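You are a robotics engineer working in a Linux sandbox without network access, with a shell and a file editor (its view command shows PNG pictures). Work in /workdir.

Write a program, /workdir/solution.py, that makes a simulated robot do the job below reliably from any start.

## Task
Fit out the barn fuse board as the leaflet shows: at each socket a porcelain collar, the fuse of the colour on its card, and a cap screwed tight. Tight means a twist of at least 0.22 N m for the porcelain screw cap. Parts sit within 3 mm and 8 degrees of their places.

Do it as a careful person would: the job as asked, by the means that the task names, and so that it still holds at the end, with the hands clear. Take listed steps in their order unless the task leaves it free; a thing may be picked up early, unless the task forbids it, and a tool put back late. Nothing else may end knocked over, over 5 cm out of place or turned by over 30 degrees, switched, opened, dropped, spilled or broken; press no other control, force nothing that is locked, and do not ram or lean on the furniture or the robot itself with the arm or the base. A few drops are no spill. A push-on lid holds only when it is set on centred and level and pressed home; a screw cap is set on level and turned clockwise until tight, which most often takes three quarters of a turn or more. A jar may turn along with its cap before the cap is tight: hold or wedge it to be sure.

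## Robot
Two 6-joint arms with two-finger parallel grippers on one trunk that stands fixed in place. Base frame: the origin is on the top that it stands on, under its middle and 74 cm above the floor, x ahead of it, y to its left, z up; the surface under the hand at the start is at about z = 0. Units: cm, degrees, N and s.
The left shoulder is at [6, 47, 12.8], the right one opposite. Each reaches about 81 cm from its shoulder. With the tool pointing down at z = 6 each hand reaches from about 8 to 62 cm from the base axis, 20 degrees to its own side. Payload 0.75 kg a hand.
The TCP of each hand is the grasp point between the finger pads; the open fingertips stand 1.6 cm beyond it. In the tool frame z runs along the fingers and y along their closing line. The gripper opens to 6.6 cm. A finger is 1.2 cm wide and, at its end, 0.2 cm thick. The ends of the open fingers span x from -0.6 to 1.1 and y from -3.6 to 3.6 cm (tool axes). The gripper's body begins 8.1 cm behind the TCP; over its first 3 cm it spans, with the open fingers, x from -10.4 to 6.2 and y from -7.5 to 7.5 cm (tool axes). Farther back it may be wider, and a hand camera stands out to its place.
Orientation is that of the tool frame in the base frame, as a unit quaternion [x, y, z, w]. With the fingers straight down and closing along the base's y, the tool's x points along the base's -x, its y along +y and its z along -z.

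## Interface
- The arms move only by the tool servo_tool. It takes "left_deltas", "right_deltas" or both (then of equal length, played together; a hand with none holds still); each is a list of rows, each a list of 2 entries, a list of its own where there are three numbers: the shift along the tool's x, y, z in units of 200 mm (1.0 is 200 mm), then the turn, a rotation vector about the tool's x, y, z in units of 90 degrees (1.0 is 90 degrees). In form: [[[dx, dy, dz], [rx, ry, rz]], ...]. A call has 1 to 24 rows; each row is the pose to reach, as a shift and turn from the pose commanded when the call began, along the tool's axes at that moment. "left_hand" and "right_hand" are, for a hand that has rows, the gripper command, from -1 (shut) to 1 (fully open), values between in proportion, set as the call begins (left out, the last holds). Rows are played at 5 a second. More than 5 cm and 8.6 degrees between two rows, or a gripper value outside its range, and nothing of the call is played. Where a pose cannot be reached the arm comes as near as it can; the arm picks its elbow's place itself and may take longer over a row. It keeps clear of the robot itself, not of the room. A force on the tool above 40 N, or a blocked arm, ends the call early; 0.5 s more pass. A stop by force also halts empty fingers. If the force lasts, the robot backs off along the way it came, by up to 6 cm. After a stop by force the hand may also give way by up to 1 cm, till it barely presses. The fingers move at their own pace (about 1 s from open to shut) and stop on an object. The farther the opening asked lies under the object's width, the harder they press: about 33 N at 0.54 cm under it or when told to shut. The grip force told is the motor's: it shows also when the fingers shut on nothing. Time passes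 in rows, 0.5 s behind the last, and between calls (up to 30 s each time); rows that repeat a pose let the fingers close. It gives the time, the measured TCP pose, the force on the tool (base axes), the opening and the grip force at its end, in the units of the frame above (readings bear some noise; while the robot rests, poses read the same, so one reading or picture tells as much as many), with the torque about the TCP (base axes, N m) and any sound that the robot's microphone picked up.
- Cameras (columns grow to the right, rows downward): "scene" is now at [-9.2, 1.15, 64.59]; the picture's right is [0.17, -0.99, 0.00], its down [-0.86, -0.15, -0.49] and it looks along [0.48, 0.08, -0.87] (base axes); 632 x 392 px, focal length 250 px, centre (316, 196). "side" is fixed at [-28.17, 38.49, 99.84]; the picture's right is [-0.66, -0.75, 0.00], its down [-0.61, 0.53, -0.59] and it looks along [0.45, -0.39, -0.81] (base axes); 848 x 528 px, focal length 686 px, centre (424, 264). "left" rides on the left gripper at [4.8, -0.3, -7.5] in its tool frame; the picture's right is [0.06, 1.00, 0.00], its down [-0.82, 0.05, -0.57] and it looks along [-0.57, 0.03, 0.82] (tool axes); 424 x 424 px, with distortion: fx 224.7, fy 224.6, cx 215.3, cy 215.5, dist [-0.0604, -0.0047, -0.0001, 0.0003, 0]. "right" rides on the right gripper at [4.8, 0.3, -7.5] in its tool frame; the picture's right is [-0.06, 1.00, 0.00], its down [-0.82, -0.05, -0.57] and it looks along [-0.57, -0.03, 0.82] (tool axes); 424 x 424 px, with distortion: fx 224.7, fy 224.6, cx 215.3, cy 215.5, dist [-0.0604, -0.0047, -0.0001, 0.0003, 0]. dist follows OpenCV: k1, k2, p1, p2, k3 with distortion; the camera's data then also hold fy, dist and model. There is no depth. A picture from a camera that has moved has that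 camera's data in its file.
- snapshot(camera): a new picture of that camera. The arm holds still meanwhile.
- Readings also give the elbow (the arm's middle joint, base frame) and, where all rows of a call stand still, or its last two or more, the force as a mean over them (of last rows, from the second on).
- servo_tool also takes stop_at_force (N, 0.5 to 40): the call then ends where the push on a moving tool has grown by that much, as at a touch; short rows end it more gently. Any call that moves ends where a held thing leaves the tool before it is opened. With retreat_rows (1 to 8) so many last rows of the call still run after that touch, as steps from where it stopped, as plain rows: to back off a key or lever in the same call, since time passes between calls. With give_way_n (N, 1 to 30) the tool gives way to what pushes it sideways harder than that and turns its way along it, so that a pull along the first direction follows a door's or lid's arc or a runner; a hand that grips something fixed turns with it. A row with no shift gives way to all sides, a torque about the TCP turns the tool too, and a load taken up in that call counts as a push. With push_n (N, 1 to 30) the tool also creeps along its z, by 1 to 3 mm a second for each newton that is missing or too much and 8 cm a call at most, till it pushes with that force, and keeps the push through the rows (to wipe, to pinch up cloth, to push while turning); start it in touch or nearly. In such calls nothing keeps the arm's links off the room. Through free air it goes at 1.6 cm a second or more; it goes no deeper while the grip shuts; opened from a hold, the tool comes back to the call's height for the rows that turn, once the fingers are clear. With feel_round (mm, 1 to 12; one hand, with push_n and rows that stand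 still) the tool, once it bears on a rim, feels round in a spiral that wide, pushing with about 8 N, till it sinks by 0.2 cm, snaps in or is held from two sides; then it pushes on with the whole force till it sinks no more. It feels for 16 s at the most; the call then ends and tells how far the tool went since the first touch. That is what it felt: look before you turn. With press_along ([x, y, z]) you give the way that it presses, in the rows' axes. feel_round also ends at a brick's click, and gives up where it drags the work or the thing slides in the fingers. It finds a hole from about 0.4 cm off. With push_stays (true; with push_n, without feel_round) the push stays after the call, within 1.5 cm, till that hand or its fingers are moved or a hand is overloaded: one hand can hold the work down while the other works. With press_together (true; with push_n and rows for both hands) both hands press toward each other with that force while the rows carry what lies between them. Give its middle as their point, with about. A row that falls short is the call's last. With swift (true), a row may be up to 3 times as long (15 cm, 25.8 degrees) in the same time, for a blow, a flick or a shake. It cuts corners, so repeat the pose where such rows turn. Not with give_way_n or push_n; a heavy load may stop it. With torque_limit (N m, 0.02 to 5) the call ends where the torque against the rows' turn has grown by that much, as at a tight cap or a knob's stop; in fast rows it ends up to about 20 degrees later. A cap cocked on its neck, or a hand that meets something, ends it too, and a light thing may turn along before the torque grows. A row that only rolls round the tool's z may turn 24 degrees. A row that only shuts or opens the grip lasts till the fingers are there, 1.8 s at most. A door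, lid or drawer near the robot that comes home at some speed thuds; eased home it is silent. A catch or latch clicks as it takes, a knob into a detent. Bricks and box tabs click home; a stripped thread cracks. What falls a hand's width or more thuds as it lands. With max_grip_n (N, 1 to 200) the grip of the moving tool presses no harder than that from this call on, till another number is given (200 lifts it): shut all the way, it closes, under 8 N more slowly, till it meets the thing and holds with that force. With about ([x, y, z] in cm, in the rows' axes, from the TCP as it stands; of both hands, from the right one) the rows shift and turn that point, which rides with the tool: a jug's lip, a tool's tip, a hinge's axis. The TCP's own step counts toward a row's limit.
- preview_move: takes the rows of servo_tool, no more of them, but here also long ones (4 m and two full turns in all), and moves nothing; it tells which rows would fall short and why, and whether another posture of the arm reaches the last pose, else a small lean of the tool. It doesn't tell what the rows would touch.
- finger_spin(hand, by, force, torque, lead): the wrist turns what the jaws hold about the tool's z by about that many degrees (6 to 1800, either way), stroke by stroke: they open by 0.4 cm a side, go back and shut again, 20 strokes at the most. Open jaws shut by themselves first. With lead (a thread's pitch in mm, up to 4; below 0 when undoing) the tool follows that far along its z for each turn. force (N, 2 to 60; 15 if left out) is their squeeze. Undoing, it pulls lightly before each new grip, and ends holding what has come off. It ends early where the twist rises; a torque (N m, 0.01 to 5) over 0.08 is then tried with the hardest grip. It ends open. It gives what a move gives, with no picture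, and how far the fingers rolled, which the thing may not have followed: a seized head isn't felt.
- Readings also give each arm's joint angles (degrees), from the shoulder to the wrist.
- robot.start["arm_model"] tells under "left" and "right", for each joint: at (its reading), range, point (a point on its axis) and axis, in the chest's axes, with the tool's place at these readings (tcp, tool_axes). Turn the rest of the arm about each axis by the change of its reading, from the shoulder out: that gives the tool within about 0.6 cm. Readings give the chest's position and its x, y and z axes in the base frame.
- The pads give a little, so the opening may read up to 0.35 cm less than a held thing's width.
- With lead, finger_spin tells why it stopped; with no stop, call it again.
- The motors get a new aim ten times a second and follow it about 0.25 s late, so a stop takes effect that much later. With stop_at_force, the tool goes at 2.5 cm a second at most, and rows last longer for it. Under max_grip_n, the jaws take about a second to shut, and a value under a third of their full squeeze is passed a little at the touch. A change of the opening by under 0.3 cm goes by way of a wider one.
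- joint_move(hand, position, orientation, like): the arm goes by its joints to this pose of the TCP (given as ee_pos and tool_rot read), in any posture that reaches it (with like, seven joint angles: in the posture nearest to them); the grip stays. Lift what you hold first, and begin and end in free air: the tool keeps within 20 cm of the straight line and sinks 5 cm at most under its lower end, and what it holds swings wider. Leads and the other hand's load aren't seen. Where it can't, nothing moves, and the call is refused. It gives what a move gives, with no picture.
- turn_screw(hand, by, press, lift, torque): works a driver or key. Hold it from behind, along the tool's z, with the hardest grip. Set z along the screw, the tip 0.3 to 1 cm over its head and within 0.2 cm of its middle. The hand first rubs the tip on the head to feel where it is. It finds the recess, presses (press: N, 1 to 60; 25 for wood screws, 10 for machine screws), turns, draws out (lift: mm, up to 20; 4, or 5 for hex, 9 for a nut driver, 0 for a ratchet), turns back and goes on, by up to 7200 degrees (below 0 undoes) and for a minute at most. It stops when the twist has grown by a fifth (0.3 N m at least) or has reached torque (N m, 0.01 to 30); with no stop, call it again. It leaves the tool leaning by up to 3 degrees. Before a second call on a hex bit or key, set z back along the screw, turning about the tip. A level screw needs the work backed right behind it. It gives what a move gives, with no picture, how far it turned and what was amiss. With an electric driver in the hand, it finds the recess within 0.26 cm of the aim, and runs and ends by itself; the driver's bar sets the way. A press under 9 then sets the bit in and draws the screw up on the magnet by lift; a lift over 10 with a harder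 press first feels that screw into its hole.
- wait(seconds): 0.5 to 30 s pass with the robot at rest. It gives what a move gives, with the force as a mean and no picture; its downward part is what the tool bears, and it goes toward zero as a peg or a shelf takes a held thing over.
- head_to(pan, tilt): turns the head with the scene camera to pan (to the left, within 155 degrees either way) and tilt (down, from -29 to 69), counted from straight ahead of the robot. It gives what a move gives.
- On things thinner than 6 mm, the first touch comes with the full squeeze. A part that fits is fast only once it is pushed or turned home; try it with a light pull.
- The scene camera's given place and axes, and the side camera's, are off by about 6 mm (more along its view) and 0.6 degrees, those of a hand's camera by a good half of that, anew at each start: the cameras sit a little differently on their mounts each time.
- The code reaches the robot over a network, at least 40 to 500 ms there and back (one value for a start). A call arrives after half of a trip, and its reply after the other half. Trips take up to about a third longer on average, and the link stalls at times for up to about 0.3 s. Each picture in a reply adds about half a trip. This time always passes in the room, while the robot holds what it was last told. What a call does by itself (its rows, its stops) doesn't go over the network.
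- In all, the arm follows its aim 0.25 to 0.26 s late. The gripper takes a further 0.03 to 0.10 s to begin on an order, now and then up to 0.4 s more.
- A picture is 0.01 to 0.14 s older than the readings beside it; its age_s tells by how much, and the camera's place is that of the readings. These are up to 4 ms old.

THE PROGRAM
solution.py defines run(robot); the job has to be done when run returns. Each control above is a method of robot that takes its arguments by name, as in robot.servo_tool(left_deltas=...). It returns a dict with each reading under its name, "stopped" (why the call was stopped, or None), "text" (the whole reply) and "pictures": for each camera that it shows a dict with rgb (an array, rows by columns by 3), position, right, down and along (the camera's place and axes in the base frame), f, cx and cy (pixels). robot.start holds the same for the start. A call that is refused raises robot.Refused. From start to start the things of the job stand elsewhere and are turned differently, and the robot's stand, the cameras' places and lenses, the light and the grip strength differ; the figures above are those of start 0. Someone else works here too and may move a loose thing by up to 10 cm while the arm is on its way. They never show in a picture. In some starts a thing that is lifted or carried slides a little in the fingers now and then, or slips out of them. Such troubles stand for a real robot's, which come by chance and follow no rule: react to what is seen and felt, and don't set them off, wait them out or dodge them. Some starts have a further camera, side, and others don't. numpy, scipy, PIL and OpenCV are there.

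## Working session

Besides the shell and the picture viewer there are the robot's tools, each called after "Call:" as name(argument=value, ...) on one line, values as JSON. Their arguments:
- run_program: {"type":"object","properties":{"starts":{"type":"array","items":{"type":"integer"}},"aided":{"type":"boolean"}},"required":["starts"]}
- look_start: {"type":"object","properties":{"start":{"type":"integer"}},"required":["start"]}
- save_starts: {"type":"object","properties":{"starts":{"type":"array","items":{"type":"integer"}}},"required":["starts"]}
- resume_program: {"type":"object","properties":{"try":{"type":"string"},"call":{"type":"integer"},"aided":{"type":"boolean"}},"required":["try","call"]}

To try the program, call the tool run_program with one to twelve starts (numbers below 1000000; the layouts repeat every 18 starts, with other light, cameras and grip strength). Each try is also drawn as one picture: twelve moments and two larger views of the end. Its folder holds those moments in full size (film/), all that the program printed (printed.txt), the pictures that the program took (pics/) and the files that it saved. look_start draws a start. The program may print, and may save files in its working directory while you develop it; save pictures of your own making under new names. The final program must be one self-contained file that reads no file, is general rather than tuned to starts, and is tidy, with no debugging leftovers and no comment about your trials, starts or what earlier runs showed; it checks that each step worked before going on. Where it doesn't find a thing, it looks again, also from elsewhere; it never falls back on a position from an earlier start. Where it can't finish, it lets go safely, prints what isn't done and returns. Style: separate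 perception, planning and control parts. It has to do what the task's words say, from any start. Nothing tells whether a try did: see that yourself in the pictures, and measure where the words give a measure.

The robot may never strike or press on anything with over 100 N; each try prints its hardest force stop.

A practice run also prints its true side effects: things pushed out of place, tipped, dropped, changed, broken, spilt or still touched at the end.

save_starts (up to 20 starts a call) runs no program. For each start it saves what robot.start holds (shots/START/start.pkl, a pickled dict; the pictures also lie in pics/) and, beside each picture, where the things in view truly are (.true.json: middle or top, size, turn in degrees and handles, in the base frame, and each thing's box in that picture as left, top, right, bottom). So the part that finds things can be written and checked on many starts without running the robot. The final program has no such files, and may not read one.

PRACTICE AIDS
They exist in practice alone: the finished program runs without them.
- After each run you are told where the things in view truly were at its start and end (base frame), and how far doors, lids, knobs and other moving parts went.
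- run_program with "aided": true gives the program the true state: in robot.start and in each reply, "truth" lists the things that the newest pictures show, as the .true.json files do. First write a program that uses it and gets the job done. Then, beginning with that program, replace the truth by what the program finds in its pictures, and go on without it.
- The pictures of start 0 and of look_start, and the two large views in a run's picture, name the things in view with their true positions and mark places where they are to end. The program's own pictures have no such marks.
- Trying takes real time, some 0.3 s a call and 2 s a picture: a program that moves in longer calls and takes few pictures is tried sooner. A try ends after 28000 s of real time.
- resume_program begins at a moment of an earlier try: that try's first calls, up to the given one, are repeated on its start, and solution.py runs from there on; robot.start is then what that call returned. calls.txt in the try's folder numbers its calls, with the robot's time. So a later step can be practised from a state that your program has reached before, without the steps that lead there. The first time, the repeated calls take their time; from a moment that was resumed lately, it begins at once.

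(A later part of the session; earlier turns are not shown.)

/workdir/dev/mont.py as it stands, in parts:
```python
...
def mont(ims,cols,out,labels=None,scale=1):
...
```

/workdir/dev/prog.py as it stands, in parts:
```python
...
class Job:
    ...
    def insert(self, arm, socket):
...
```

```bash
cd /workdir && cat src/d_calibration.py src/e_planning.py src/f_control.py
```

```text
# --------------------------------------------------------------- calibration

class Calibration:
    """Learns from the hand cameras how far each arm is off its readings, and where the board is.

    The state is the board's x, y and heading, then for each arm six joint offsets, the sag of two
    wrist joints, and the step from the tool's stated pose on its camera to the true one.
    """

    ARM_DOUBT = np.r_[np.array([2, 1.5, 1.5, 4, 2, 4, 0.4, 0.4]) * DEG, [0.4] * 3, [0.3 * DEG] * 3]
    ARM_GUESS = np.r_[np.zeros(6), -0.35 * DEG, -0.25 * DEG, np.zeros(6)]
    UNMODELLED = doubt_of(0.05, 0.2 * DEG)

    def __init__(self, mounts):
        self.mounts = mounts
        self.guess = np.r_[np.zeros(3), self.ARM_GUESS, self.ARM_GUESS]
        self.doubt = np.r_[2.0, 2.0, 3 * DEG, self.ARM_DOUBT, self.ARM_DOUBT]
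        self.state = self.guess.copy()
        self.sightings = []

    def expect_board(self, board):
        self.guess[:3] = self.state[:3] = *board[:2, 3], np.arctan2(board[1, 0], board[0, 0])

    def indices(self, side):
        return 3 + len(self.ARM_GUESS) * SIDES.index(side) + np.arange(len(self.ARM_GUESS))

    def arm_state(self, side, state):
        return (self.state if state is None else state)[self.indices(side)]

    def board(self, state=None):
        x, y, heading = (self.state if state is None else state)[:3]
        return pose((x, y, 0), rot_z(heading))

    def offsets(self, side, q, state=None):
        own, links = self.arm_state(side, state), chain(side, q)
        lever = links.axes[3:5] @ np.cross(UP, links.tool[:3, 2])
        return own[:6] + np.r_[0, 0, 0, own[6:8] * lever, 0]

    def tool(self, side, q, state=None):
        return chain(side, q + self.offsets(side, q, state)).tool

    def joints(self, side, tool):
        """The readings at which the tool truly has this pose, or None if it is out of reach."""
        q = joints_for(side, tool)
        if q is None:
            return None
        q = q - self.offsets(side, q)
        return q if np.all(q > JOINT_LOW) and np.all(q < JOINT_HIGH) else None

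    def mount(self, side, state=None):
        stated = self.mounts[side]
        return inverse(nudged(pose(), self.arm_state(side, state)[8:], stated[:3, 3])) @ stated

    def camera(self, side, q, state=None):
        return self.tool(side, q, state) @ self.mount(side, state)

    def saw_fingers(self, side, fit):
        step = step_between(pose(), fit.place, self.mounts[side][:3, 3])
        noise = np.linalg.inv(fit.information + np.eye(6)) + doubt_of(0.03, 0.3 * DEG)
        self.add(side, lambda state: self.arm_state(side, state)[8:] - step, noise)

    def saw_board(self, side, q, view, fit, pivot):
        seen = inverse(view.place) @ fit.place
        in_board = carry(inverse(fit.place), pivot)

        def miss(state):
            board = self.board(state)
            return step_between(board, self.camera(side, q, state) @ seen, carry(board, in_board))

        self.add(side, miss, np.linalg.inv(fit.information + np.eye(6)) + self.UNMODELLED)

    def add(self, side, miss, noise):
        self.sightings.append({"miss": miss, "weight": np.linalg.inv(noise), "columns": np.r_[:3, self.indices(side)]})
        early = len(self.sightings) <= 30
        for _ in range(2):
            for sighting in self.sightings if early else self.sightings[-1:]:
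                self.linearise(sighting)
            self.solve()

    def linearise(self, sighting):
        value = sighting["miss"](self.state)
        slope = np.zeros((len(value), len(self.state)))
        for column in sighting["columns"]:
            slope[:, column] = (sighting["miss"](self.state + 1e-5 * np.eye(len(self.state))[column]) - value) * 1e5
        sighting.update(slope=slope, constant=value - slope @ self.state)

    def solve(self):
        for robust in (False, True, True):
            information, pull = np.diag(self.doubt ** -2.0), self.guess * self.doubt ** -2.0
            for sighting in self.sightings:
                slope, constant, weight = sighting["slope"], sighting["constant"], sighting["weight"]
                if robust:
                    miss = constant + slope @ self.state
                    weight = weight / (1 + miss @ weight @ miss / 25)
                information += slope.T @ weight @ slope
                pull -= slope.T @ weight @ constant
            self.state = np.linalg.solve(information, pull)


# ------------------------------------------------------------------ planning

TIP = 1.6                                                   # fingertips beyond the TCP
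TIP_HEIGHT = {"collar": 0.2, "fuse": 3.2, "cap": 1.85}      # how far down a part the fingertips reach
GRIP_TOP = {"collar": 1.1, "fuse": 4.6, "cap": 3.5}
OPENING = {"collar": 6.6, "fuse": 4.4, "cap": 5.5}          # on the way to a part
RIM = {"collar": NECK_TOP, "fuse": NECK_TOP, "cap": 7.3}    # height of a part's foot where it can first touch
SEAT = {"collar": BASE_TOP, "fuse": 2.3, "cap": 4.6}        # and where it comes to rest
PITCHES = np.array([0, 12, 22, 30, 37]) * DEG
HEADINGS = np.arange(-11, 13) * 15 * DEG

Stance = namedtuple("Stance", "cost side tool")


def grip_on(kind, pitch):
    """The tool's pose in the frame of the part that it holds."""
    half = (GRIP_TOP[kind] - TIP_HEIGHT[kind]) / 2
    turn = pointing_down(0, pitch)
    pad = np.array([0.0 if kind == "cap" else 0.2, 0, TIP - half])
    height = TIP_HEIGHT[kind] + half * np.cos(pitch) + 0.6 * abs(np.sin(pitch))
    return pose(UP * height - turn @ pad, turn)


def hover_rise(kind):
    """How far above its grip the hand looks at a part."""
    return HEIGHT[kind] - TIP_HEIGHT[kind] + 1.8


def spun_like(place, other):
    """The pose of a round thing, spun about its axis so that it is as near to the other as can be."""
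    return pose(place[:3, 3], turn_onto(other[:3, 2], place[:3, 2]) @ other[:3, :3])


class Planner:
    def __init__(self, bench, calibration):
        self.bench, self.calibration = bench, calibration

    def clearance(self, side, path, opening, solids, held=None):
        """For each row of joint readings, the smallest gap between the arm and the solids or the bench."""
        balls = hand_balls(opening)
        if held is not None:
            balls = np.vstack([balls, part_balls(held)])
        above_bench = np.r_[balls[:, 2] < 0, np.ones(3, bool)] if held is None else True
        centres = []
        for q in path:
            links = chain(side, q + self.calibration.offsets(side, q))
            forearm = links.wrist + np.outer((0.25, 0.5, 0.75), links.elbow - links.wrist)
            centres.append(np.vstack([carry(links.tool, balls[:, :3]), forearm]))
        centres, radii = np.array(centres), np.r_[balls[:, 3], 4, 4, 4]
        gaps = np.minimum(distance_to(solids, centres), np.where(above_bench, centres[..., 2], 1e3))
        return (gaps - radii).min(1)

    def stances(self, side, tools, rise, opening, solids, facing=None):
        """Those of the tool poses that the arm can come down to from rise above, cheapest first."""
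        found = []
        for tool in tools:
            path = [self.calibration.joints(side, shifted(tool, UP * z)) for z in (0, rise / 2, rise)]
            if all(q is not None for q in path) and np.abs(path[0] - path[-1]).max() < 45 * DEG:
                found.append((tool, path))
        if not found:
            return []
        gaps = self.clearance(side, [q for _, path in found for q in path], opening, solids).reshape(-1, 3).min(1)
        stances = []
        for (tool, path), gap in zip(found, gaps):
            q = path[-1] / DEG
            cost = 2 * max(0, 1.8 - gap) ** 2 + 0.08 * max(0, 36 - q[2]) + 0.05 * max(0, 30 - q[4])
            cost += (q[3] / 70) ** 2 + (q[5] / 130) ** 4 + 0.05 * max(0, q[2] - 145)
            if facing is not None:
                cost += 0.6 * (angle_between(tool[:3, 1], facing) / (60 * DEG)) ** 2
            if gap > 0.25:
                stances.append(Stance(cost, side, tool))
        return sorted(stances, key=lambda stance: stance.cost)

    def pick_stances(self, side, part, pitch):
        tools = [pose(part.place[:3, 3], rot_z(heading)) @ grip_on(part.kind, pitch) for heading in HEADINGS]
        return self.stances(side, tools, hover_rise(part.kind), OPENING[part.kind], self.bench.solids(but_part=part))

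    def socket_stances(self, side, kind, grip, socket):
        seat = self.bench.socket(socket, SEAT[kind] + 0.2)
        tools = [seat @ pose(turn=rot_z(heading)) @ grip for heading in HEADINGS]
        rise = max(RIM[kind] - SEAT[kind] + 1.0, hover_rise(kind) - 1.0)
        return self.stances(side, tools, rise, 2 * RADIUS[kind] + 1.2, self.bench.solids(but_socket=socket),
                            self.bench.board[:3, 1])

    def spot_stances(self, side, part, grip, spot):
        tools = [pose((*spot, 0), rot_z(heading)) @ grip for heading in HEADINGS]
        return self.stances(side, tools, hover_rise(part.kind), OPENING[part.kind], self.bench.solids(but_part=part))

    def best_pick(self, part, onward):
        """The cheapest way to pick the part for which onward(side, grip) gives a stance to put it down in."""
        best = None
        for pitch in PITCHES:
            base = (pitch / (16 * DEG)) ** 2
            for side in SIDES:
                if best is None or base < best.cost:
                    picks = self.pick_stances(side, part, pitch)
                    places = onward(side, grip_on(part.kind, pitch)) if picks else []
                    if places and (best is None or base + picks[0].cost + places[0].cost < best.cost):
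                        best = Stance(base + picks[0].cost + places[0].cost, side, picks[0].tool)
        return best

    def pick_for_socket(self, part, socket):
        return self.best_pick(part, lambda side, grip: self.socket_stances(side, part.kind, grip, socket))

    def free_spots(self, part, cost):
        """Spots on the bench with room for the part and the fingers, cheapest first and well apart."""
        spots = grid(np.arange(6, 56, 1.5), span(40, 1.5))
        room = distance_to(self.bench.solids(but_part=part), np.c_[spots, np.ones(len(spots))])
        costs = np.where(room > RADIUS[part.kind] + 1.8, cost(spots) + 2 * np.maximum(0, 7 - room), np.inf)
        while np.isfinite(costs.min()):
            spot = spots[costs.argmin()]
            costs[np.linalg.norm(spots - spot, axis=1) < 4] = np.inf
            yield spot

    def relay(self, part, socket):
        """A pick and a spot on the bench from which the part can be taken on to the socket."""
        def stretch(spots):
            return np.max([np.linalg.norm(spots - SHOULDER[side][:2], axis=1) for side in SIDES], 0)

        best, standing = None, part.place
        for spot in itertools.islice(self.free_spots(part, stretch), 4):
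            first = self.best_pick(part, lambda side, grip: self.spot_stances(side, part, grip, spot))
            part.place = pose((*spot, 0))
            second = first and self.pick_for_socket(part, socket)
            part.place = standing
            if second and (best is None or first.cost + second.cost < best[0].cost):
                best = first._replace(cost=first.cost + second.cost), spot
        return best

    def drawn_in(self, side, tool):
        """Joint readings for the pose, drawn in towards the shoulder as far as that needs, or None."""
        inward = unit((SHOULDER[side] - tool[:3, 3]) * (1, 1, 0))
        tries = (self.calibration.joints(side, shifted(tool, inward * draw)) for draw in range(12))
        return next((q for q in tries if q is not None), None)

    def raised(self, side, q, height):
        tool = self.calibration.tool(side, q)
        high = self.drawn_in(side, shifted(tool, UP * max(0, height - tool[2, 3])))
        return q if high is None else high

    def route(self, side, start, goal, opening, held=None):
        """Joint waypoints from start to goal over all that is in the way."""
        solids = self.bench.solids()
        end_gaps = self.clearance(side, [start, goal], opening, solids, held)
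        heights = [self.calibration.tool(side, q)[2, 3] for q in (start, goal)]
        best = None
        for fold, rise in itertools.product((0, 15 * DEG, 35 * DEG), (None, 0, 2, 4, 7, 11, 16)):
            way = [start, goal]
            if rise is not None:
                way[1:1] = [self.raised(side, q, max(heights) + rise) for q in (start, goal)]
                if fold:
                    way.insert(2, (way[1] + way[2]) / 2 + np.array([0, -1, 0.8, 0, 0.2, 0]) * fold)
            path = spaced_out(side, way, 1.0, 5 * DEG)
            tools = np.array([chain(side, q).tool[:3, 3] for q in path])
            wanted = np.min([gap + 0.35 * np.linalg.norm(tools - end, axis=1) - 0.3
                             for gap, end in zip(end_gaps, tools[[0, -1]])] + [np.full(len(path), 2.2)], 0)
            spare = (self.clearance(side, path, opening, solids, held) - wanted).min()
            if spare > 0:
                return way[1:]
            if best is None or spare > best[0]:
                best = spare, way[1:]
        if best[0] < -1.2:
            raise Setback("no clear way for the arm")
        return best[1]


def part_balls(part):
    """Balls that cover a part's rims."""
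    angles = np.arange(8) * np.pi / 4
    rims = [arc(UP * z, RADIUS[part.kind] - 0.4, angles, UP).points for z in (0.4, HEIGHT[part.kind] - 0.4)]
    return np.c_[carry(part.place, np.concatenate(rims)), np.full(16, 0.45)]


def spaced_out(side, waypoints, stride, turn):
    """Joint rows along the waypoints, from the first on, at most stride and turn apart."""
    rows = [waypoints[0]]
    for start, end in zip(waypoints, waypoints[1:]):
        fractions = np.linspace(0, 1, 7)
        tools = [chain(side, start + (end - start) * fraction).tool for fraction in fractions]
        steps = np.array([step_between(a, b, a[:3, 3]) for a, b in zip(tools, tools[1:])])
        effort = max(np.linalg.norm(steps[:, :3], axis=1).max() * 6 / stride,
                     np.linalg.norm(steps[:, 3:], axis=1).max() * 6 / turn, np.abs(end - start).max() / (1.5 * turn))
        count = max(1, int(np.ceil(effort)))
        rows += [start + (end - start) * k / count for k in range(1, count + 1)]
    return rows


# ------------------------------------------------------------------- control

def read_joints(reply, side):
    """Joint angles that agree best with all the rounded readings of a reply."""
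    told = np.delete(reply[f"{side}_joint angles"], 2) * DEG * JOINT_SIGNS[side]
    tool = pose(reply[f"{side}_ee_pos"], Rotation.from_quat(reply[f"{side}_tool_rot"]).as_matrix())
    links = chain(side, told)
    pivots = np.array([SHOULDER[side], SHOULDER[side], links.elbow, links.wrist, links.wrist, links.wrist])
    slope = np.vstack([np.cross(links.axes, links.tool[:3, 3] - pivots).T, links.axes.T, np.eye(6)])
    miss = np.r_[step_between(links.tool, tool, links.tool[:3, 3]), np.zeros(6)]
    noise = np.r_[[0.01] * 3, [6e-4] * 9]
    return told + np.linalg.lstsq(slope / noise[:, None], miss / noise, rcond=None)[0]


def stated_mount(start, side):
    return inverse(chain(side, read_joints(start, side)).tool) @ camera_pose(start["pictures"][side])


class Arm:
    """Moves one arm by its joints, leading each by the amount that its friction holds it back."""

    FRICTION = np.array([0.17, 0.7, 0.5, 0.17, 0.3, 0.25]) * DEG

    def __init__(self, robot, side, calibration):
        self.robot, self.side, self.calibration = robot, side, calibration
        self.take(robot.start)
        self.sent = self.q.copy()
        self.rising = np.zeros(6, bool)
        self.lead = np.array([-self.FRICTION, self.FRICTION])
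        self.held = None

    def take(self, reply):
        self.reply = reply
        self.q = read_joints(reply, self.side)
        self.opening = reply[f"{self.side}_opening"]

    @property
    def tool(self):
        return self.calibration.tool(self.side, self.q)

    def rows(self, commands):
        back = inverse(chain(self.side, self.sent).tool)
        steps = [back @ chain(self.side, q).tool for q in commands]
        return [[(step[:3, 3] / 20).tolist(), (rot_vector(step[:3, :3]) / (90 * DEG)).tolist()] for step in steps]

    def send(self, commands, **options):
        """Play rows of joint commands; tells whether they ran to their end."""
        for first in range(0, len(commands), 24):
            chunk = commands[first:first + 24]
            self.take(self.robot.servo_tool(**{f"{self.side}_deltas": self.rows(chunk)}, **options))
            self.sent = chunk[-1]
            if self.reply["stopped"] or "out of reach" in self.reply["text"]:
                self.sent = self.q.copy()
                return False
        return True

    def follow(self, waypoints, stride=2.5, learn=True, **options):
        rows = spaced_out(self.side, [self.q] + list(waypoints), stride, 5.5 * DEG)[1:]
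        if len(rows) > 2:
            rows.insert(-1, 0.25 * rows[-2] + 0.75 * rows[-1])
        commands, turned_at = [], self.q
        for q in rows + rows[-1:]:
            moved = np.abs(q - turned_at) > 0.04 * DEG
            self.rising = np.where(moved, q > turned_at, self.rising)
            turned_at = np.where(moved, q, turned_at)
            commands.append(q + np.where(self.rising, self.lead[1], self.lead[0]))
        if not self.send(commands, **options):
            raise Setback(f"the {self.side} arm was stopped: {self.reply['stopped'] or 'out of reach'}")
        if learn:
            short = np.clip(rows[-1] - self.q, -0.5 * DEG, 0.5 * DEG)
            self.lead += short * np.array([np.where(self.rising, 0.3, 0.6), np.where(self.rising, 0.6, 0.3)])
            middle, half = self.lead.mean(0), (self.lead[1] - self.lead[0]) / 2
            self.lead = middle + np.outer((-1, 1), np.clip(half, 0.4 * self.FRICTION, 1.6 * self.FRICTION))

    def glide(self, tool, stride=1.0, **options):
        """Move the tool along a straight line."""
        start = self.tool
        step = step_between(start, tool, start[:3, 3])
        count = int(np.linalg.norm(step[:3]) / stride) + 1
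        waypoints = [self.calibration.joints(self.side, nudged(start, step * k / count, start[:3, 3]))
                     for k in range(1, count + 1)]
        if waypoints[-1] is None:
            raise Setback(f"the {self.side} arm cannot reach there")
        self.follow([q for q in waypoints if q is not None], 1.5 * stride, **options)

    def settle(self, tool, point, across, along, tries=5):
        """Bring a point that rides with the tool to its place, within across sideways and along in height."""
        for attempt in range(tries + 1):
            miss = step_between(self.tool, tool, carry(self.tool, point))
            if np.linalg.norm(miss[:2]) < across and abs(miss[2]) < along and np.linalg.norm(miss[3:]) < 1.2 * DEG:
                return True
            if attempt < tries:
                self.glide(tool, 0.6)
        return False

    def grip(self, opening):
        """Set the fingers' opening, or shut them, and give them time to get there."""
        command = float(np.clip(2 * opening / FULL_OPENING - 1, -1, 1))
        self.send([self.sent] * (4 + int(abs(opening - self.opening) * 0.6)), **{f"{self.side}_hand": command})

    def picture(self):
        """A picture of the hand's camera; the arm's readings are brought up to its moment."""
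        picture = self.robot.snapshot(camera=self.side)["pictures"][self.side]
        q = joints_for(self.side, camera_pose(picture) @ inverse(self.calibration.mounts[self.side]))
        if q is not None and np.abs(q - self.q).max() < 3 * DEG:
            self.q = q
        return picture

    def view(self, picture=None):
        picture = picture or self.picture()
        view = View(picture, self.calibration.camera(self.side, self.q))
        mask_hand(view, self.tool, self.opening)
        return view
```

```bash
cd /workdir && cat src/g_job.py; cat dev/build.py dev/mont.py; ls runs | tail -20; ls runs/008_start16
```

```text
# ------------------------------------------------------------------- the job

HEAD_POSES = ((0, 63), (18, 58), (-18, 58), (0, 69), (0, 50))
# Views of the board for calibration: place along it, heading (both towards the arm's own side), pitch, range.
CALIBRATION_VIEWS = ((5, 0, 0, 23), (3, -35, 25, 19), (9, 30, 0, 16), (-3, -55, 28, 18), (8, 0, -14, 17),
                     (6, -70, 6, 16), (0, -20, 15, 15))


class Job:
    def __init__(self, robot):
        self.robot = robot
        self.calibration = Calibration({side: stated_mount(robot.start, side) for side in SIDES})
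        self.arms = {side: Arm(robot, side, self.calibration) for side in SIDES}
        self.bench = self.planner = None
        self.scene_error = pose()
        self.busy = None

    # Moving about

    def rest_joints(self, side):
        return joints_for(side, pose((27, SHOULDER[side][1], 22), pointing_down()))

    def travel(self, arm, q):
        if q is None:
            raise Setback(f"the {arm.side} arm cannot reach there")
        if self.busy not in (None, arm):
            self.park()
        self.busy = arm
        arm.follow(self.planner.route(arm.side, arm.q, q, arm.opening, arm.held))

    def travel_to(self, arm, tool):
        self.travel(arm, self.calibration.joints(arm.side, tool))

    def park(self):
        if self.busy:
            self.travel(self.busy, self.rest_joints(self.busy.side))
            self.busy = None

    # Looking

    def scene_view(self, head):
        self.robot.head_to(pan=head[0], tilt=head[1])
        picture = self.robot.snapshot(camera="scene")["pictures"]["scene"]
        return View(picture, self.scene_error @ camera_pose(picture))

    def prepare(self):
        """Find the board, calibrate both arms on it and list the parts."""
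        for arm in self.arms.values():
            rest = chain(arm.side, self.rest_joints(arm.side)).tool
            arm.glide(shifted(rest, UP * max(0, arm.tool[2, 3] - rest[2, 3])), 2.0)
        for head in HEAD_POSES:
            view = self.scene_view(head)
            if found := find_board(view):
                break
        else:
            raise Setback("the fuse board was not found")
        board, colours = found
        self.bench = Bench(board, colours, find_leaflet(view, board), find_block(view, board))
        self.planner = Planner(self.bench, self.calibration)
        self.calibration.expect_board(board)
        for arm in self.arms.values():
            self.calibrate(arm)
        self.scene_error = self.bench.board @ inverse(board)
        self.bench.leaflet, self.bench.block = (None if place is None else self.scene_error @ place
                                                for place in (self.bench.leaflet, self.bench.block))
        self.survey(HEAD_POSES[0])

    def calibrate(self, arm):
        own, seen = np.sign(SHOULDER[arm.side][1]), 0
        for along, heading, pitch, distance in CALIBRATION_VIEWS:
            turn = pointing_down(own * heading * DEG, pitch * DEG)
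            sight = turn @ rot_y(-17 * DEG) @ UP
            eye = carry(self.bench.board, (-2.5, own * along, 3)) - sight * (distance if seen else 23)
            tool = pose(eye - turn @ self.calibration.mounts[arm.side][:3, 3], turn)
            q = self.planner.drawn_in(arm.side, tool)
            if q is None or self.planner.clearance(arm.side, [q], arm.opening, self.bench.solids())[0] < 2.5:
                continue
            self.travel(arm, q)
            picture = arm.picture()
            fingers = finger_fit(picture, self.calibration.mounts[arm.side], arm.opening)
            if fingers.support > 0.55:
                self.calibration.saw_fingers(arm.side, fingers)
            seen += self.see_board(arm, arm.view(picture), search=3.5 if seen < 4 else 1.5) is not None
        if seen < 3:
            raise Setback(f"the {arm.side} hand's camera did not find the board")

    def see_board(self, arm, view, search=0.0):
        """The board's pose as this view has it, or None if too little of it shows."""
        bench, expected = self.bench, self.bench.board
        pivot = carry(expected, np.clip(carry(inverse(expected), arm.tool[:3, 3]), (-4, -12, 0), (0, 12, NECK_TOP)))

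        def edges_for(eye):
            return board_edges(eye, bench.colours, bench.bare())

        start = expected
        if search:
            edges = board_edges(carry(inverse(expected), view.eye), bench.colours, bench.bare(), 1.0)
            steps = grid(span(search, 0.3), span(search, 0.3), [0], [0], [0], span(8 * DEG, 2.5 * DEG))
            places = np.array([nudged(expected, step, pivot) for step in steps])
            start = places[sweep(view, edges, places, 3.0).argmax()]
        fit = fit_edges(view, edges_for, start, pivot, doubt_of(1.0, 3 * DEG) if search else doubt_of(0.3, DEG),
                        solids=bench.solids(), reaches=(10, 7, 4, 3, 2, 2) if search else (5, 3, 2, 2))
        if fit.support < 0.5 or fit.count < 45:
            return None
        self.calibration.saw_board(arm.side, arm.q, view, fit, pivot)
        seen = inverse(view.place) @ fit.place
        view.place, bench.board = self.calibration.camera(arm.side, arm.q), self.calibration.board()
        prior = np.linalg.inv(doubt_of(0.1, 0.3 * DEG))
        step = np.linalg.solve(fit.information + prior,
                               fit.information @ step_between(bench.board, view.place @ seen, pivot))
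        return nudged(bench.board, step, pivot)

    def survey(self, head):
        self.park()
        self.bench.loose = find_loose_parts(self.scene_view(head), self.bench)

    def see_standing(self, view, part, reach):
        """Where the part stands, within reach of where it was thought to be, or None."""
        others = [other.place[:2, 3] for other in self.bench.loose if other is not part and other.kind == part.kind]
        spots = part.place[:2, 3] + grid(*[span(reach, 0.18 if reach < 4 else 0.3)] * 2)
        for other in others:
            spots = spots[np.linalg.norm(spots - other, axis=1) > 2.0]
        solids = self.bench.solids(but_part=part)
        spots = spots[distance_to(solids, np.c_[spots, np.full(len(spots), 0.5)]) > 0]
        for _, fit in standing_parts(view, part.kind, part.colour, spots, solids, 2.0, 2):
            if fit.support > 0.55 and fit.count > 30 and (not part.colour or fuse_colour(view, fit.place) == part.colour):
                return fit.place
        return None

    def see_held(self, arm, view):
        """Measure where the held part sits in the fingers."""
        held, tool = arm.held, arm.tool
        expected = tool @ held.place
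        pivot = carry(tool, (0, 0, 1.0))

        def edges_for(eye):
            return part_edges(held.kind, held.colour, eye)

        doubt = doubt_of((0.4, 0.08, 0.4), np.array([1.5, 8, 1.5]) * DEG, tool[:3, :3])
        fit = fit_edges(view, edges_for, expected, pivot, doubt, reaches=(7, 4, 3, 2, 2))
        if fit.support < 0.5:
            raise Setback(f"the {held} is not seen in the fingers")
        held.place = inverse(tool) @ spun_like(fit.place, expected)

    # Handling

    def pick(self, part, stance):
        arm, kind = self.arms[stance.side], part.kind
        grip = inverse(pose(part.place[:3, 3])) @ stance.tool
        self.travel_to(arm, shifted(stance.tool, UP * hover_rise(kind)))
        arm.grip(OPENING[kind])
        view = arm.view()
        place = self.see_standing(view, part, 2.5)
        if place is None:
            raise Setback(f"the {part} is not where it stood")
        part.place = place
        goal = pose(place[:3, 3]) @ grip
        arm.settle(shifted(goal, UP * (hover_rise(kind) - 1.2)), (0, 0, 1), 0.2, 0.3, 2)
        arm.settle(shifted(goal, UP * 0.3), (0, 0, 1), 0.2, 0.3, 1)
        place = self.see_standing(arm.view(), part, 0.9)
        if place is None:
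            raise Setback(f"the {part} is not between the fingers")
        part.place = place
        arm.settle(pose(place[:3, 3]) @ grip, (0, 0, 1), 0.1, 0.1, 4)
        arm.grip(0)
        if abs(arm.opening - 2 * RADIUS[kind] + 0.15) > 0.35:
            raise Setback(f"the fingers did not close on the {part}")
        self.bench.loose.remove(part)
        in_hand = inverse(arm.tool) @ place
        arm.held = Part(kind, spun_like(in_hand, inverse(grip_on(kind, 0))), part.colour)
        arm.held.place[1, 3] = 0
        arm.glide(shifted(arm.tool, UP * hover_rise(kind)))
        self.see_held(arm, arm.view())
        return arm

    def aim(self, arm, socket):
        """Look at the held part and the board; gives the board's pose."""
        view = arm.view()
        self.see_held(arm, view)
        mask_part(view, Part(arm.held.kind, arm.tool @ arm.held.place))
        board = self.see_board(arm, view)
        return self.bench.board if board is None else board

    def insert(self, arm, socket):
        held, kind = arm.held, arm.held.kind
        stances = self.planner.socket_stances(arm.side, kind, inverse(held.place), socket)
        if not stances:
            raise Setback(f"the {held} cannot be set on its socket as it is held")
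        facing = stances[0].tool @ held.place
        board = self.bench.board

        def tool_at(height):
            return spun_like(self.bench.socket(socket, height, board), facing) @ inverse(held.place)

        self.travel_to(arm, tool_at(RIM[kind] + 1.2))
        board = self.aim(arm, socket)
        for attempt in range(4):
            arm.settle(tool_at(RIM[kind] + 0.35), held.place[:3, 3], 0.1, 0.15, 2)
            board = self.aim(arm, socket)
            arm.settle(tool_at(RIM[kind] + 0.3), held.place[:3, 3], 0.05, 0.15, 6)
            height = RIM[kind] + 0.3
            while height > SEAT[kind] - 0.6:
                height -= 0.5
                arm.glide(tool_at(height), 0.25, learn=False)
                at = carry(inverse(self.bench.socket(socket, 0, board)), (arm.tool @ held.place)[:3, 3])
                print('   down', round(height, 2), at.round(2), arm.reply[arm.side + '_contact_force'])
                if at[2] - height > 0.4:
                    break
            board = self.aim(arm, socket)
            at = carry(inverse(self.bench.socket(socket, 0, board)), (arm.tool @ held.place)[:3, 3])
            print('   in at', at.round(2))
            if at[2] < NECK_TOP - (0.4 if kind != 'cap' else -0.3):
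                break
        arm.glide(shifted(arm.tool, UP * 0.03), learn=False)
        arm.grip(2 * RADIUS[kind] + 1.2)
        self.bench.fitted[socket][kind] = Part(kind, self.bench.socket(socket, SEAT[kind]), held.colour)
        arm.held = None
        arm.view()
        arm.glide(shifted(arm.tool, UP * (hover_rise(kind) - 0.8)))
        arm.view()

    def fit(self, kind, socket):
        parts = [part for part in self.bench.loose
                 if part.kind == kind and (kind != "fuse" or part.colour == self.bench.colours[socket])]
        plans = [(stance, part) for part in parts if (stance := self.planner.pick_for_socket(part, socket))]
        stance, part = min(plans, key=lambda plan: plan[0].cost)
        print(kind, socket, part.place[:2, 3].round(1), stance.side, round(stance.cost, 1))
        self.insert(self.pick(part, stance), socket)
import glob
def build(path='/workdir/dev/prog.py'):
    open(path,'w').write(''.join(open(f).read() for f in sorted(glob.glob('/workdir/src/*.py'))))
if __name__=='__main__': build()
import sys,pickle,cv2,numpy as np
def mont(ims,cols,out,labels=None,scale=1):
    ims=[cv2.resize(i,None,fx=scale,fy=scale,interpolation=cv2.INTER_CUBIC) if scale!=1 else i.copy() for i in ims]
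    h=max(i.shape[0] for i in ims); w=max(i.shape[1] for i in ims)
    rows=(len(ims)+cols-1)//cols
    M=np.zeros((rows*h,cols*w,3),np.uint8)
    for k,i in enumerate(ims):
        i=np.ascontiguousarray(i)
        if labels: cv2.putText(i,str(labels[k]),(4,i.shape[0]-8),0,0.55,(255,255,0),1,cv2.LINE_AA)
        M[k//cols*h:k//cols*h+i.shape[0],k%cols*w:k%cols*w+i.shape[1]]=i
    cv2.imwrite(out,M[:,:,::-1])
005_start11
005_start2
005_start3
005_start4
005_start5
005_start6
005_start7
005_start8
005_start9
006_start0
006_start1
006_start2
007_start13
007_start16
007_start4
007_start6
008_start0
008_start16
008_start5
008_start8
calls.txt
data.pkl
film
film.png
log.txt
ov
pics
printed.txt
solution.py
```

```bash
cd /workdir && tail -40 runs/008_start16/log.txt | cut -c1-220; ls runs/008_start16/ov | tail -5
```

```text
[97 182s] fit see_board sup 0.98 n 200 [ 0.01  0.02 -0.03] [0.1 0.3 0. ]
[98 183s]   move l 0.28 to [40.1  3.3  7.3] err [-0.05  0.12 -0.22] dq [-0.05  0.12 -0.68  0.22  0.39 -0.38] eq [ 0.09  0.02  0.36 -0.18 -0.07  0.01]
[99 184s]   move l 0.25 to [40.1  3.3  7.3] err [ 0.02  0.08 -0.11] dq [-0.09 -0.02 -0.36  0.18  0.07 -0.01] eq [-0.01  0.07  0.09  0.23  0.03 -0.06]
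[100 185s]   move l 0.14 to [40.1  3.3  7.3] err [ 0.02 -0.01  0.19] dq [ 0.01 -0.07 -0.09 -0.23 -0.03  0.06] eq [-0.01 -0.2   0.01  0.06 -0.01  0.33]
[101 186s]   move l 0.19 to [40.1  3.3  7.3] err [ 0.01 -0.08  0.22] dq [ 0.01  0.2  -0.01 -0.06  0.01 -0.33] eq [-0.03 -0.01 -0.4  -0.02  0.26 -0.16]
[102 187s]   move l 0.23 to [40.1  3.3  7.3] err [ 0.04 -0.13  0.03] dq [ 0.03  0.01  0.4   0.02 -0.26  0.16] eq [-0.04 -0.02 -0.02 -0.02 -0.32 -0.11]
[103 188s]   move l 0.13 to [40.1  3.3  7.3] err [-0.14  0.11 -0.23] dq [0.04 0.02 0.02 0.02 0.32 0.11] eq [-0.03  0.18  0.1  -0.05  0.32 -0.05]
[104 190s]   move l 0.32 to [40.1  3.3  6.8] err [ 0.01  0.03 -0.04] dq [ 0.03 -0.02  0.57  0.05 -1.15  0.03] eq [ 0.05  0.18 -0.27 -0.07  0.3   0.07]
[104 190s] PRINT    down 5.03 [0.   0.03 4.99] [1.3, -1.6, 3.0]
[105 191s]   move l 0.46 to [40.1  3.3  6.3] err [-0.01  0.02  0.1 ] dq [-0.05 -0.    0.91  0.08 -1.12 -0.1 ] eq [ 0.    0.17 -0.52  0.01  0.62  0.  ]
[105 191s] PRINT    down 4.53 [-0.01  0.03  4.63] [-0.7, 1.0, 3.4]
[106 193s]   move l 0.60 to [40.1  3.3  5.8] err [-0.03  0.01  0.22] dq [-0.    0.02  1.13 -0.01 -1.43 -0.03] eq [-0.02  0.01 -0.43 -0.    0.58  0.01]
[106 193s] PRINT    down 4.03 [-0.03  0.01  4.25] [-0.3, 1.0, 9.2]
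[107 194s]   move l 0.72 to [40.1  3.3  5.3] err [-0.02  0.    0.7 ] dq [ 0.02  0.2   1.01  0.01 -1.37 -0.04] eq [-0.02 -0.51 -0.42  0.02  0.73 -0.02]
[107 194s] PRINT    down 3.53 [-0.02 -0.    4.23] [-2.3, 4.1, 13.1]
[108 194s] fit see_held sup 0.78 n 56 [ 0.   -0.03 -0.06] [ 0.5 -1.1  0. ]
[108 194s] fit see_board sup 0.95 n 165 [ 0.01  0.04 -0.04] [0.1 0.2 0.1]
[108 194s] PRINT    in at [-0.03 -0.03  4.15]
[109 196s]   move l 0.03 to [40.1  3.3  6. ] err [ 0.04 -0.02 -0.01] dq [-0.   -0.01 -0.04 -0.01  0.05  0.  ] eq [ 0.02  0.15 -0.26  0.02  0.14  0.01]
[110 198s] grip 5.9 -> 5.94 0.1
[112 199s]   move l 1.90 to [40.   3.3  7.8] err [0.08 0.01 0.02] dq [-0.   -0.65 -2.46 -0.02  3.11  0.1 ] eq [ 0.06 -0.08  0.1   0.03 -0.21  0.02]
[113 199s] PRINT fuse 2 [22.9 -4.3] right 0.0
[115 206s]   move l 47.53 to [27.7 47.  21.8] err [-0.14 -0.22  0.48] dq [ 51.74 -70.76  65.58  -0.63   5.89  25.01] eq [ 0.03 -1.45  0.13 -0.67 -0.41  0.33]
[117 213s]   move r 45.60 to [23.  -4.1  8.4] err [-0.11  0.01 -0.06] dq [ 69.67  52.62 -34.33   0.1  -19.    -6.1 ] eq [ 0.29 -0.15  0.36 -0.39 -0.4   0.32]
[118 215s] grip 4.4 -> 4.41 0.0
[119 215s] fit standing_parts sup 0.84 n 85 [ 0.05  0.14 -0.11] [ 0.7 -0.2 -0. ]
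[120 217s]   move r 1.32 to [22.8 -4.1  7.1] err [0.02 0.14 0.12] dq [-0.28  0.67  1.54  0.41 -1.82 -0.31] eq [ 0.2   0.09 -0.38 -0.38  0.15  0.29]
[121 219s]   move r 2.22 to [22.8 -4.1  5. ] err [0.03 0.07 0.11] dq [-0.2   1.44  2.17  0.38 -3.48 -0.29] eq [ 0.12 -0.05 -0.15 -0.32  0.05  0.07]
[122 219s] Traceback (most recent call last):
  File "solution.py", line 8, in run
    job.fit(kind,s)
    ~~~~~~~^^^^^^^^
  File "/workdir/dev/prog.py", line 1295, in fit
    self.insert(self.pick(part, stance), socket)
                ~~~~~~~~~^^^^^^^^^^^^^^
  File "/workdir/dev/prog.py", line 1229, in pick
    raise Setback(f"the {part} is not between the fingers")
prog.Setback: the red fuse is not between the fingers

[122 219s] state [39.98 -0.32 -0.01] [(array([-0.97,  0.35,  0.1 ,  1.1 , -2.02,  2.65, -0.41, -0.13]), array([ 0.28,  0.24, -0.71])), (array([-0.13,  0.31, -0.14, -1.11,  1.13,  0.85, -0.38, -0.1 ]), array([0.02, 0.14, 
0108.jpg
0111.jpg
0113.jpg
0119.jpg
0122.jpg
```

```bash
cd /workdir && grep -n "PRINT collar" runs/008_start0/log.txt | head; awk '/PRINT collar 2/,/PRINT collar 1/' runs/008_start0/log.txt | cut -c1-200 | sed 's/ dq .*eq/ eq/'
```

```text
47:[41 102s] PRINT collar 2 [29.4 48.4] left 0.8
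86:[74 150s] PRINT collar 1 [22.1 27.5] left 0.8
[41 102s] PRINT collar 2 [29.4 48.4] left 0.8
[42 106s]   move l 17.76 to [29.6 48.4  4.5] err [ 0.07 -0.25  0.09] eq [-0.17 -0.12 -0.1  -0.66  0.08  0.09]
[43 108s] grip 6.6 -> 6.59 0.1
[44 108s] fit standing_parts sup 0.81 n 63 [ 0.02 -0.06  0.03] [-0.1 -0.3  0. ]
[45 110s]   move l 1.31 to [29.3 48.5  3.3] err [ 0.06 -0.16  0.08] eq [ 0.1  -0.16 -0.02 -0.78 -0.01  0.53]
[46 111s]   move l 1.29 to [29.3 48.5  2.1] err [ 0.05 -0.14 -0.05] eq [-0.23  0.22 -0.1  -0.18 -0.01 -0.16]
[47 111s] fit standing_parts sup 0.90 n 74 [-0.02 -0.01  0.02] [-0.3 -0.5 -0. ]
[48 113s]   move l 0.30 to [29.2 48.5  1.8] err [-0.01 -0.13  0.01] eq [-0.19 -0.04  0.01 -0.21  0.06 -0.17]
[49 114s]   move l 0.13 to [29.2 48.5  1.8] err [-0.03 -0.02 -0.05] eq [ 0.05  0.1   0.03 -0.18 -0.02  0.14]
[50 117s] grip 0 -> 4.68 33.5
[51 118s]   move l 2.70 to [29.2 48.5  4.4] err [-0.02  0.14  0.03] eq [ 0.38 -0.09  0.01 -0.04  0.04  0.33]
[52 118s] fit see_held sup 0.83 n 59 [-0.05  0.01  0.02] [-1.1  0.2 -0. ]
[54 128s]   move l 47.57 to [25.2  1.4  8.1] err [ 0.19  0.2  -0.21] eq [-0.16 -0.02  0.46  1.14 -0.29 -0.35]
[55 128s] fit see_held sup 0.83 n 59 [-0.02 -0.01 -0.01] [ 0.  -0.3  0. ]
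[55 128s] fit see_board sup 0.97 n 188 [ 0.02 -0.05  0.02] [ 0.1 -0.1  0.1]
[56 129s]   move l 0.72 to [25.2  1.3  7.3] err [ 0.13  0.24 -0.14] eq [-0.05  0.22 -0.07  0.76  0.54 -0.14]
[57 130s]   move l 0.31 to [25.2  1.3  7.3] err [ 0.1   0.1  -0.19] eq [-0.06  0.23 -0.02  0.53  0.11 -0.12]
[58 130s] fit see_held sup 0.83 n 59 [-0.03 -0.02  0.02] [ 0.6 -0.9 -0. ]
[58 130s] fit see_board sup 0.94 n 170 [ 0.03 -0.02 -0.03] [ 0.1 -0.1  0.1]
[59 132s]   move l 0.23 to [25.3  1.4  7.2] err [ 0.1  -0.07 -0.16] eq [ 0.03  0.35 -0.28  0.11  0.01 -0.04]
[60 133s]   move l 0.20 to [25.3  1.4  7.2] err [ 0.09 -0.06 -0.17] eq [ 0.01  0.32 -0.22  0.16 -0.05 -0.21]
[61 134s]   move l 0.20 to [25.3  1.4  7.2] err [ 0.02  0.11 -0.18] eq [ 0.01  0.14  0.12  0.13  0.06 -0.2 ]
[62 136s]   move l 0.21 to [25.3  1.4  7.2] err [-0.02 -0.15  0.21] eq [-0.06  0.07 -0.55 -0.1   0.38 -0.11]
[63 137s]   move l 0.26 to [25.3  1.4  7.2] err [ 0.09 -0.09 -0.04] eq [-0.01  0.06 -0.04  0.16 -0.3   0.34]
[64 138s]   move l 0.13 to [25.3  1.4  7.2] err [-0.17  0.19 -0.15] eq [-0.02  0.04  0.23 -0.18  0.37 -0.41]
[65 139s]   move l 0.44 to [25.3  1.4  6.7] err [-0.14  0.04  0.09] eq [-0.19 -0.31  0.36  0.15 -0.14  0.15]
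[65 139s] PRINT    down 5.03 [-0.14  0.04  5.12] [-0.8, -0.2, 1.8]
[66 141s]   move l 0.60 to [25.3  1.4  6.2] err [-0.15  0.01  0.11] eq [-0.2  -0.36  0.41  0.11 -0.27  0.08]
[66 141s] PRINT    down 4.53 [-0.15  0.01  4.64] [-2.6, 3.1, 2.1]
[67 143s]   move l 0.63 to [25.3  1.4  5.7] err [-0.19  0.01  0.18] eq [-0.25 -0.33  0.21  0.14  0.04  0.01]
[67 143s] PRINT    down 4.03 [-0.18  0.01  4.21] [-2.0, 3.1, 3.4]
[68 144s]   move l 0.71 to [25.3  1.4  5.2] err [-0.17 -0.    0.63] eq [-0.23 -0.79  0.1   0.12  0.32 -0.04]
[68 144s] PRINT    down 3.53 [-0.16 -0.01  4.16] [-2.2, 1.0, 16.0]
[69 144s] fit see_held sup 0.84 n 61 [ 0.01 -0.   -0.02] [-0.4 -0.4 -0. ]
[69 144s] fit see_board sup 0.96 n 151 [ 0.04 -0.02 -0.05] [0.1 0.1 0.1]
[69 144s] PRINT    in at [-0.03 -0.01  4.14]
[70 146s]   move l 0.03 to [25.2  1.4  5.8] err [-0.14  0.   -0.01] eq [-0.14 -0.13  0.24 -0.01 -0.15 -0.09]
[71 148s] grip 5.9 -> 5.88 0.1
[73 150s]   move l 1.90 to [25.2  1.5  7.7] err [ 0.01  0.18 -0.21] eq [ 0.07  0.11  0.22  0.08  0.13 -0.01]
[74 150s] PRINT collar 1 [22.1 27.5] left 0.8
```

```bash
cd /workdir && python - <<'E'
import sys;sys.path.insert(0,'dev')
from mont import mont
import cv2
ims=[cv2.imread(f'runs/008_start16/ov/{n}.jpg')[:,:,::-1] for n in ('0119','0122')]
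mont(ims,2,'v/a.png')
E
for s in 0 5 8; do echo == $s; grep -E "PRINT" runs/008_start$s/log.txt | cut -c1-150 | tail -32; done
```

```text
== 0
[103 190s] PRINT    down 3.53 [-0.12  0.02  4.14] [-3.6, 5.3, 17.2]
[104 190s] PRINT    in at [-0.03 -0.02  4.13]
[109 196s] PRINT fuse 2 [ 29.2 -13. ] right 0.1
[133 236s] PRINT    down 5.03 [-0.02 -0.    5.44] [3.9, 9.7, -0.1]
[134 236s] PRINT    in at [-0.05 -0.03  5.45]
[140 243s] PRINT    down 5.03 [ 0.02 -0.07  4.9 ] [1.6, 2.9, 1.9]
[141 244s] PRINT    down 4.53 [-0.05 -0.09  4.41] [-2.5, -6.7, -0.4]
[142 245s] PRINT    down 4.03 [-0.02 -0.03  4.18] [1.3, 1.0, 3.6]
[143 247s] PRINT    down 3.53 [-0.03 -0.07  3.61] [-0.3, -0.5, 2.6]
[144 249s] PRINT    down 3.03 [-0.02 -0.    3.22] [1.7, 1.1, 2.3]
[145 250s] PRINT    down 2.53 [ 0.02 -0.03  2.63] [2.3, 2.9, 2.7]
[146 252s] PRINT    down 2.03 [0.08 0.01 2.3 ] [0.1, -1.3, 3.4]
[147 254s] PRINT    down 1.53 [0.08 0.05 2.02] [2.5, 6.1, 11.0]
[148 254s] PRINT    in at [-0.02  0.16  2.7 ]
[153 260s] PRINT fuse 1 [ 6.2 15.4] left 0.1
[177 300s] PRINT    down 5.03 [0.04 0.   5.24] [0.3, -0.6, 2.8]
[178 301s] PRINT    down 4.53 [ 0.06 -0.03  4.7 ] [0.6, -0.9, 1.8]
[179 303s] PRINT    down 4.03 [0.04 0.01 4.17] [2.0, -1.4, 3.1]
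[180 305s] PRINT    down 3.53 [0.05 0.01 3.67] [0.8, -0.7, 3.3]
[181 306s] PRINT    down 3.03 [0.02 0.01 3.1 ] [0.2, -0.2, 1.7]
[182 308s] PRINT    down 2.53 [ 0.07 -0.07  2.64] [0.6, -0.5, 2.5]
[183 310s] PRINT    down 2.03 [ 0.06 -0.03  2.25] [-0.1, 0.1, 2.7]
[184 312s] PRINT    down 1.53 [ 0.09 -0.07  1.99] [1.3, -2.4, 11.0]
[185 312s] PRINT    in at [ 0.04 -0.04  2.1 ]
[190 317s] PRINT cap 2 [  8.7 -26.5] right 0.1
[213 354s] PRINT    down 7.1 [0.04 0.01 7.2 ] [3.2, 7.7, 1.6]
[214 356s] PRINT    down 6.6 [ 0.02 -0.07  6.36] [1.8, 5.0, 2.1]
[215 358s] PRINT    down 6.1 [ 0.05 -0.02  5.98] [0.8, 2.7, 1.3]
[216 359s] PRINT    down 5.6 [-0.01  0.01  5.49] [-2.4, -6.8, -0.7]
[217 360s] PRINT    down 5.1 [-0.12  0.01  5.36] [-2.9, -5.5, 6.4]
[218 362s] PRINT    down 4.6 [-0.11  0.    5.35] [-1.6, 0.7, 14.4]
[219 362s] PRINT    in at [-0.09 -0.01  5.29]
== 5
[93 173s] PRINT    down 4.53 [-0.01  0.05  4.39] [1.0, -1.1, 2.9]
[94 174s] PRINT    down 4.03 [0.01 0.02 4.31] [-1.3, 0.5, 10.9]
[95 176s] PRINT    down 3.53 [0.03 0.03 4.19] [-3.0, 2.6, 17.6]
[96 176s] PRINT    in at [-0.04 -0.    4.14]
[101 180s] PRINT fuse 2 [20.  30.1] left 0.1
[123 212s] PRINT    down 5.03 [0.01 0.11 4.66] [7.8, -15.6, 2.1]
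[124 214s] PRINT    down 4.53 [-0.06  0.08  4.35] [5.6, -10.4, 0.4]
[125 215s] PRINT    down 4.03 [-0.1   0.02  3.78] [7.4, -14.7, 0.7]
[126 216s] PRINT    down 3.53 [-0.11  0.07  3.23] [8.2, -14.9, 0.8]
[127 217s] PRINT    down 3.03 [0.02 0.1  2.84] [5.0, -10.1, -1.3]
[128 218s] PRINT    down 2.53 [0.07 0.05 2.13] [6.2, -9.3, 4.7]
[129 219s] PRINT    down 2.03 [0.07 0.05 2.13] [-2.1, 4.2, 0.2]
[130 221s] PRINT    down 1.53 [ 0.14 -0.01  2.  ] [3.5, -3.8, 9.4]
[131 221s] PRINT    in at [0.05 0.05 2.48]
[136 231s] PRINT fuse 1 [29.8 36. ] left 0.1
[161 267s] PRINT    down 5.03 [-0.01  0.02  4.94] [0.0, -0.9, 2.2]
[162 268s] PRINT    down 4.53 [0.02 0.   4.58] [0.6, -1.0, 3.2]
[163 270s] PRINT    down 4.03 [-0.    0.02  4.03] [1.4, -1.6, 2.3]
[164 271s] PRINT    down 3.53 [-0.03  0.05  3.34] [1.7, -2.0, 1.5]
[165 273s] PRINT    down 3.03 [ 0.02 -0.03  2.99] [0.3, -1.0, 1.7]
[166 274s] PRINT    down 2.53 [0.02 0.   2.42] [-0.7, 3.1, 0.8]
[167 275s] PRINT    down 2.03 [ 0.04 -0.01  2.11] [1.3, -0.6, 6.4]
[168 277s] PRINT    down 1.53 [ 0.08 -0.07  2.09] [0.9, -0.1, 13.6]
[169 277s] PRINT    in at [0.1  0.   2.07]
[174 282s] PRINT cap 2 [ 29.6 -25.5] right 0.1
[197 318s] PRINT    down 7.1 [-0.05 -0.01  7.19] [0.0, 1.8, 1.7]
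[198 320s] PRINT    down 6.6 [-0.04 -0.04  6.65] [0.6, 1.9, 2.4]
[199 321s] PRINT    down 6.1 [-0.05 -0.07  6.11] [0.6, 2.4, 2.0]
[200 323s] PRINT    down 5.6 [-0.04 -0.03  5.65] [0.9, 0.7, 2.7]
[201 325s] PRINT    down 5.1 [-0.1   0.    5.26] [0.3, 1.9, 7.5]
[202 326s] PRINT    down 4.6 [-0.1   0.02  5.25] [-0.4, 0.0, 14.6]
[203 326s] PRINT    in at [-0.09  0.01  5.28]
== 8
[116 200s] PRINT    down 4.53 [-0.06  0.03  4.44] [-0.2, -0.6, 4.0]
[117 201s] PRINT    down 4.03 [-0.07  0.04  4.23] [-1.1, 1.5, 12.7]
[118 202s] PRINT    down 3.53 [-0.07  0.04  4.22] [-4.4, 6.2, 16.9]
[119 202s] PRINT    in at [-0.09 -0.01  4.21]
[124 207s] PRINT fuse 2 [ 1.2 17.3] left 0.0
[142 234s] PRINT    down 5.03 [-0.13 -0.18  5.3 ] [7.6, -14.0, 2.0]
[143 236s] PRINT    down 4.53 [-0.07 -0.15  4.5 ] [8.7, -14.8, 1.3]
[144 237s] PRINT    down 4.03 [-0.05 -0.02  3.79] [-2.5, 4.2, -0.4]
[145 238s] PRINT    down 3.53 [-0.08  0.01  3.17] [2.1, -4.0, 2.3]
[146 239s] PRINT    down 3.03 [-0.05 -0.03  2.94] [2.9, -3.9, 3.8]
[147 240s] PRINT    down 2.53 [ 0.04 -0.02  2.49] [1.5, -1.8, 2.2]
[148 242s] PRINT    down 2.03 [ 0.08 -0.    2.05] [-2.6, 5.5, 3.4]
[149 243s] PRINT    down 1.53 [ 0.08 -0.03  2.03] [2.7, -2.6, 14.3]
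[150 243s] PRINT    in at [0.01 0.04 2.55]
[155 249s] PRINT fuse 1 [21.3 11.4] left 0.2
[173 273s] PRINT    down 5.03 [-0.02 -0.03  4.93] [1.2, -1.5, 3.1]
[174 274s] PRINT    down 4.53 [0.03 0.15 4.28] [2.0, -2.1, 2.5]
[175 275s] PRINT    down 4.03 [-0.02  0.03  3.9 ] [1.5, -0.4, 2.8]
[176 277s] PRINT    down 3.53 [-0.04  0.06  3.41] [0.9, -0.8, 2.3]
[177 278s] PRINT    down 3.03 [-0.01  0.04  2.89] [0.1, -1.0, 2.1]
[178 279s] PRINT    down 2.53 [-0.01  0.11  2.46] [0.7, -0.2, 4.8]
[179 280s] PRINT    down 2.03 [0.05 0.05 2.17] [1.0, 0.0, 8.6]
[180 282s] PRINT    down 1.53 [ 0.08 -0.02  2.15] [1.7, 0.0, 15.7]
[181 282s] PRINT    in at [ 0.03 -0.06  2.14]
[186 288s] PRINT cap 2 [ 11.3 -27.1] right 0.1
[211 326s] PRINT    down 7.1 [-0.03  0.11  7.36] [0.0, 0.8, 2.8]
[212 328s] PRINT    down 6.6 [-0.06  0.05  6.8 ] [0.9, -0.3, 3.0]
[213 330s] PRINT    down 6.1 [0.   0.13 6.46] [0.0, 0.4, 2.6]
[214 332s] PRINT    down 5.6 [0.03 0.15 5.88] [-0.8, -1.1, 1.5]
[215 334s] PRINT    down 5.1 [-0.11  0.01  5.3 ] [-0.3, -0.7, 7.9]
[216 335s] PRINT    down 4.6 [-0.1   0.01  5.29] [-1.1, -1.7, 14.4]
[217 335s] PRINT    in at [-0.05  0.02  5.27]
```

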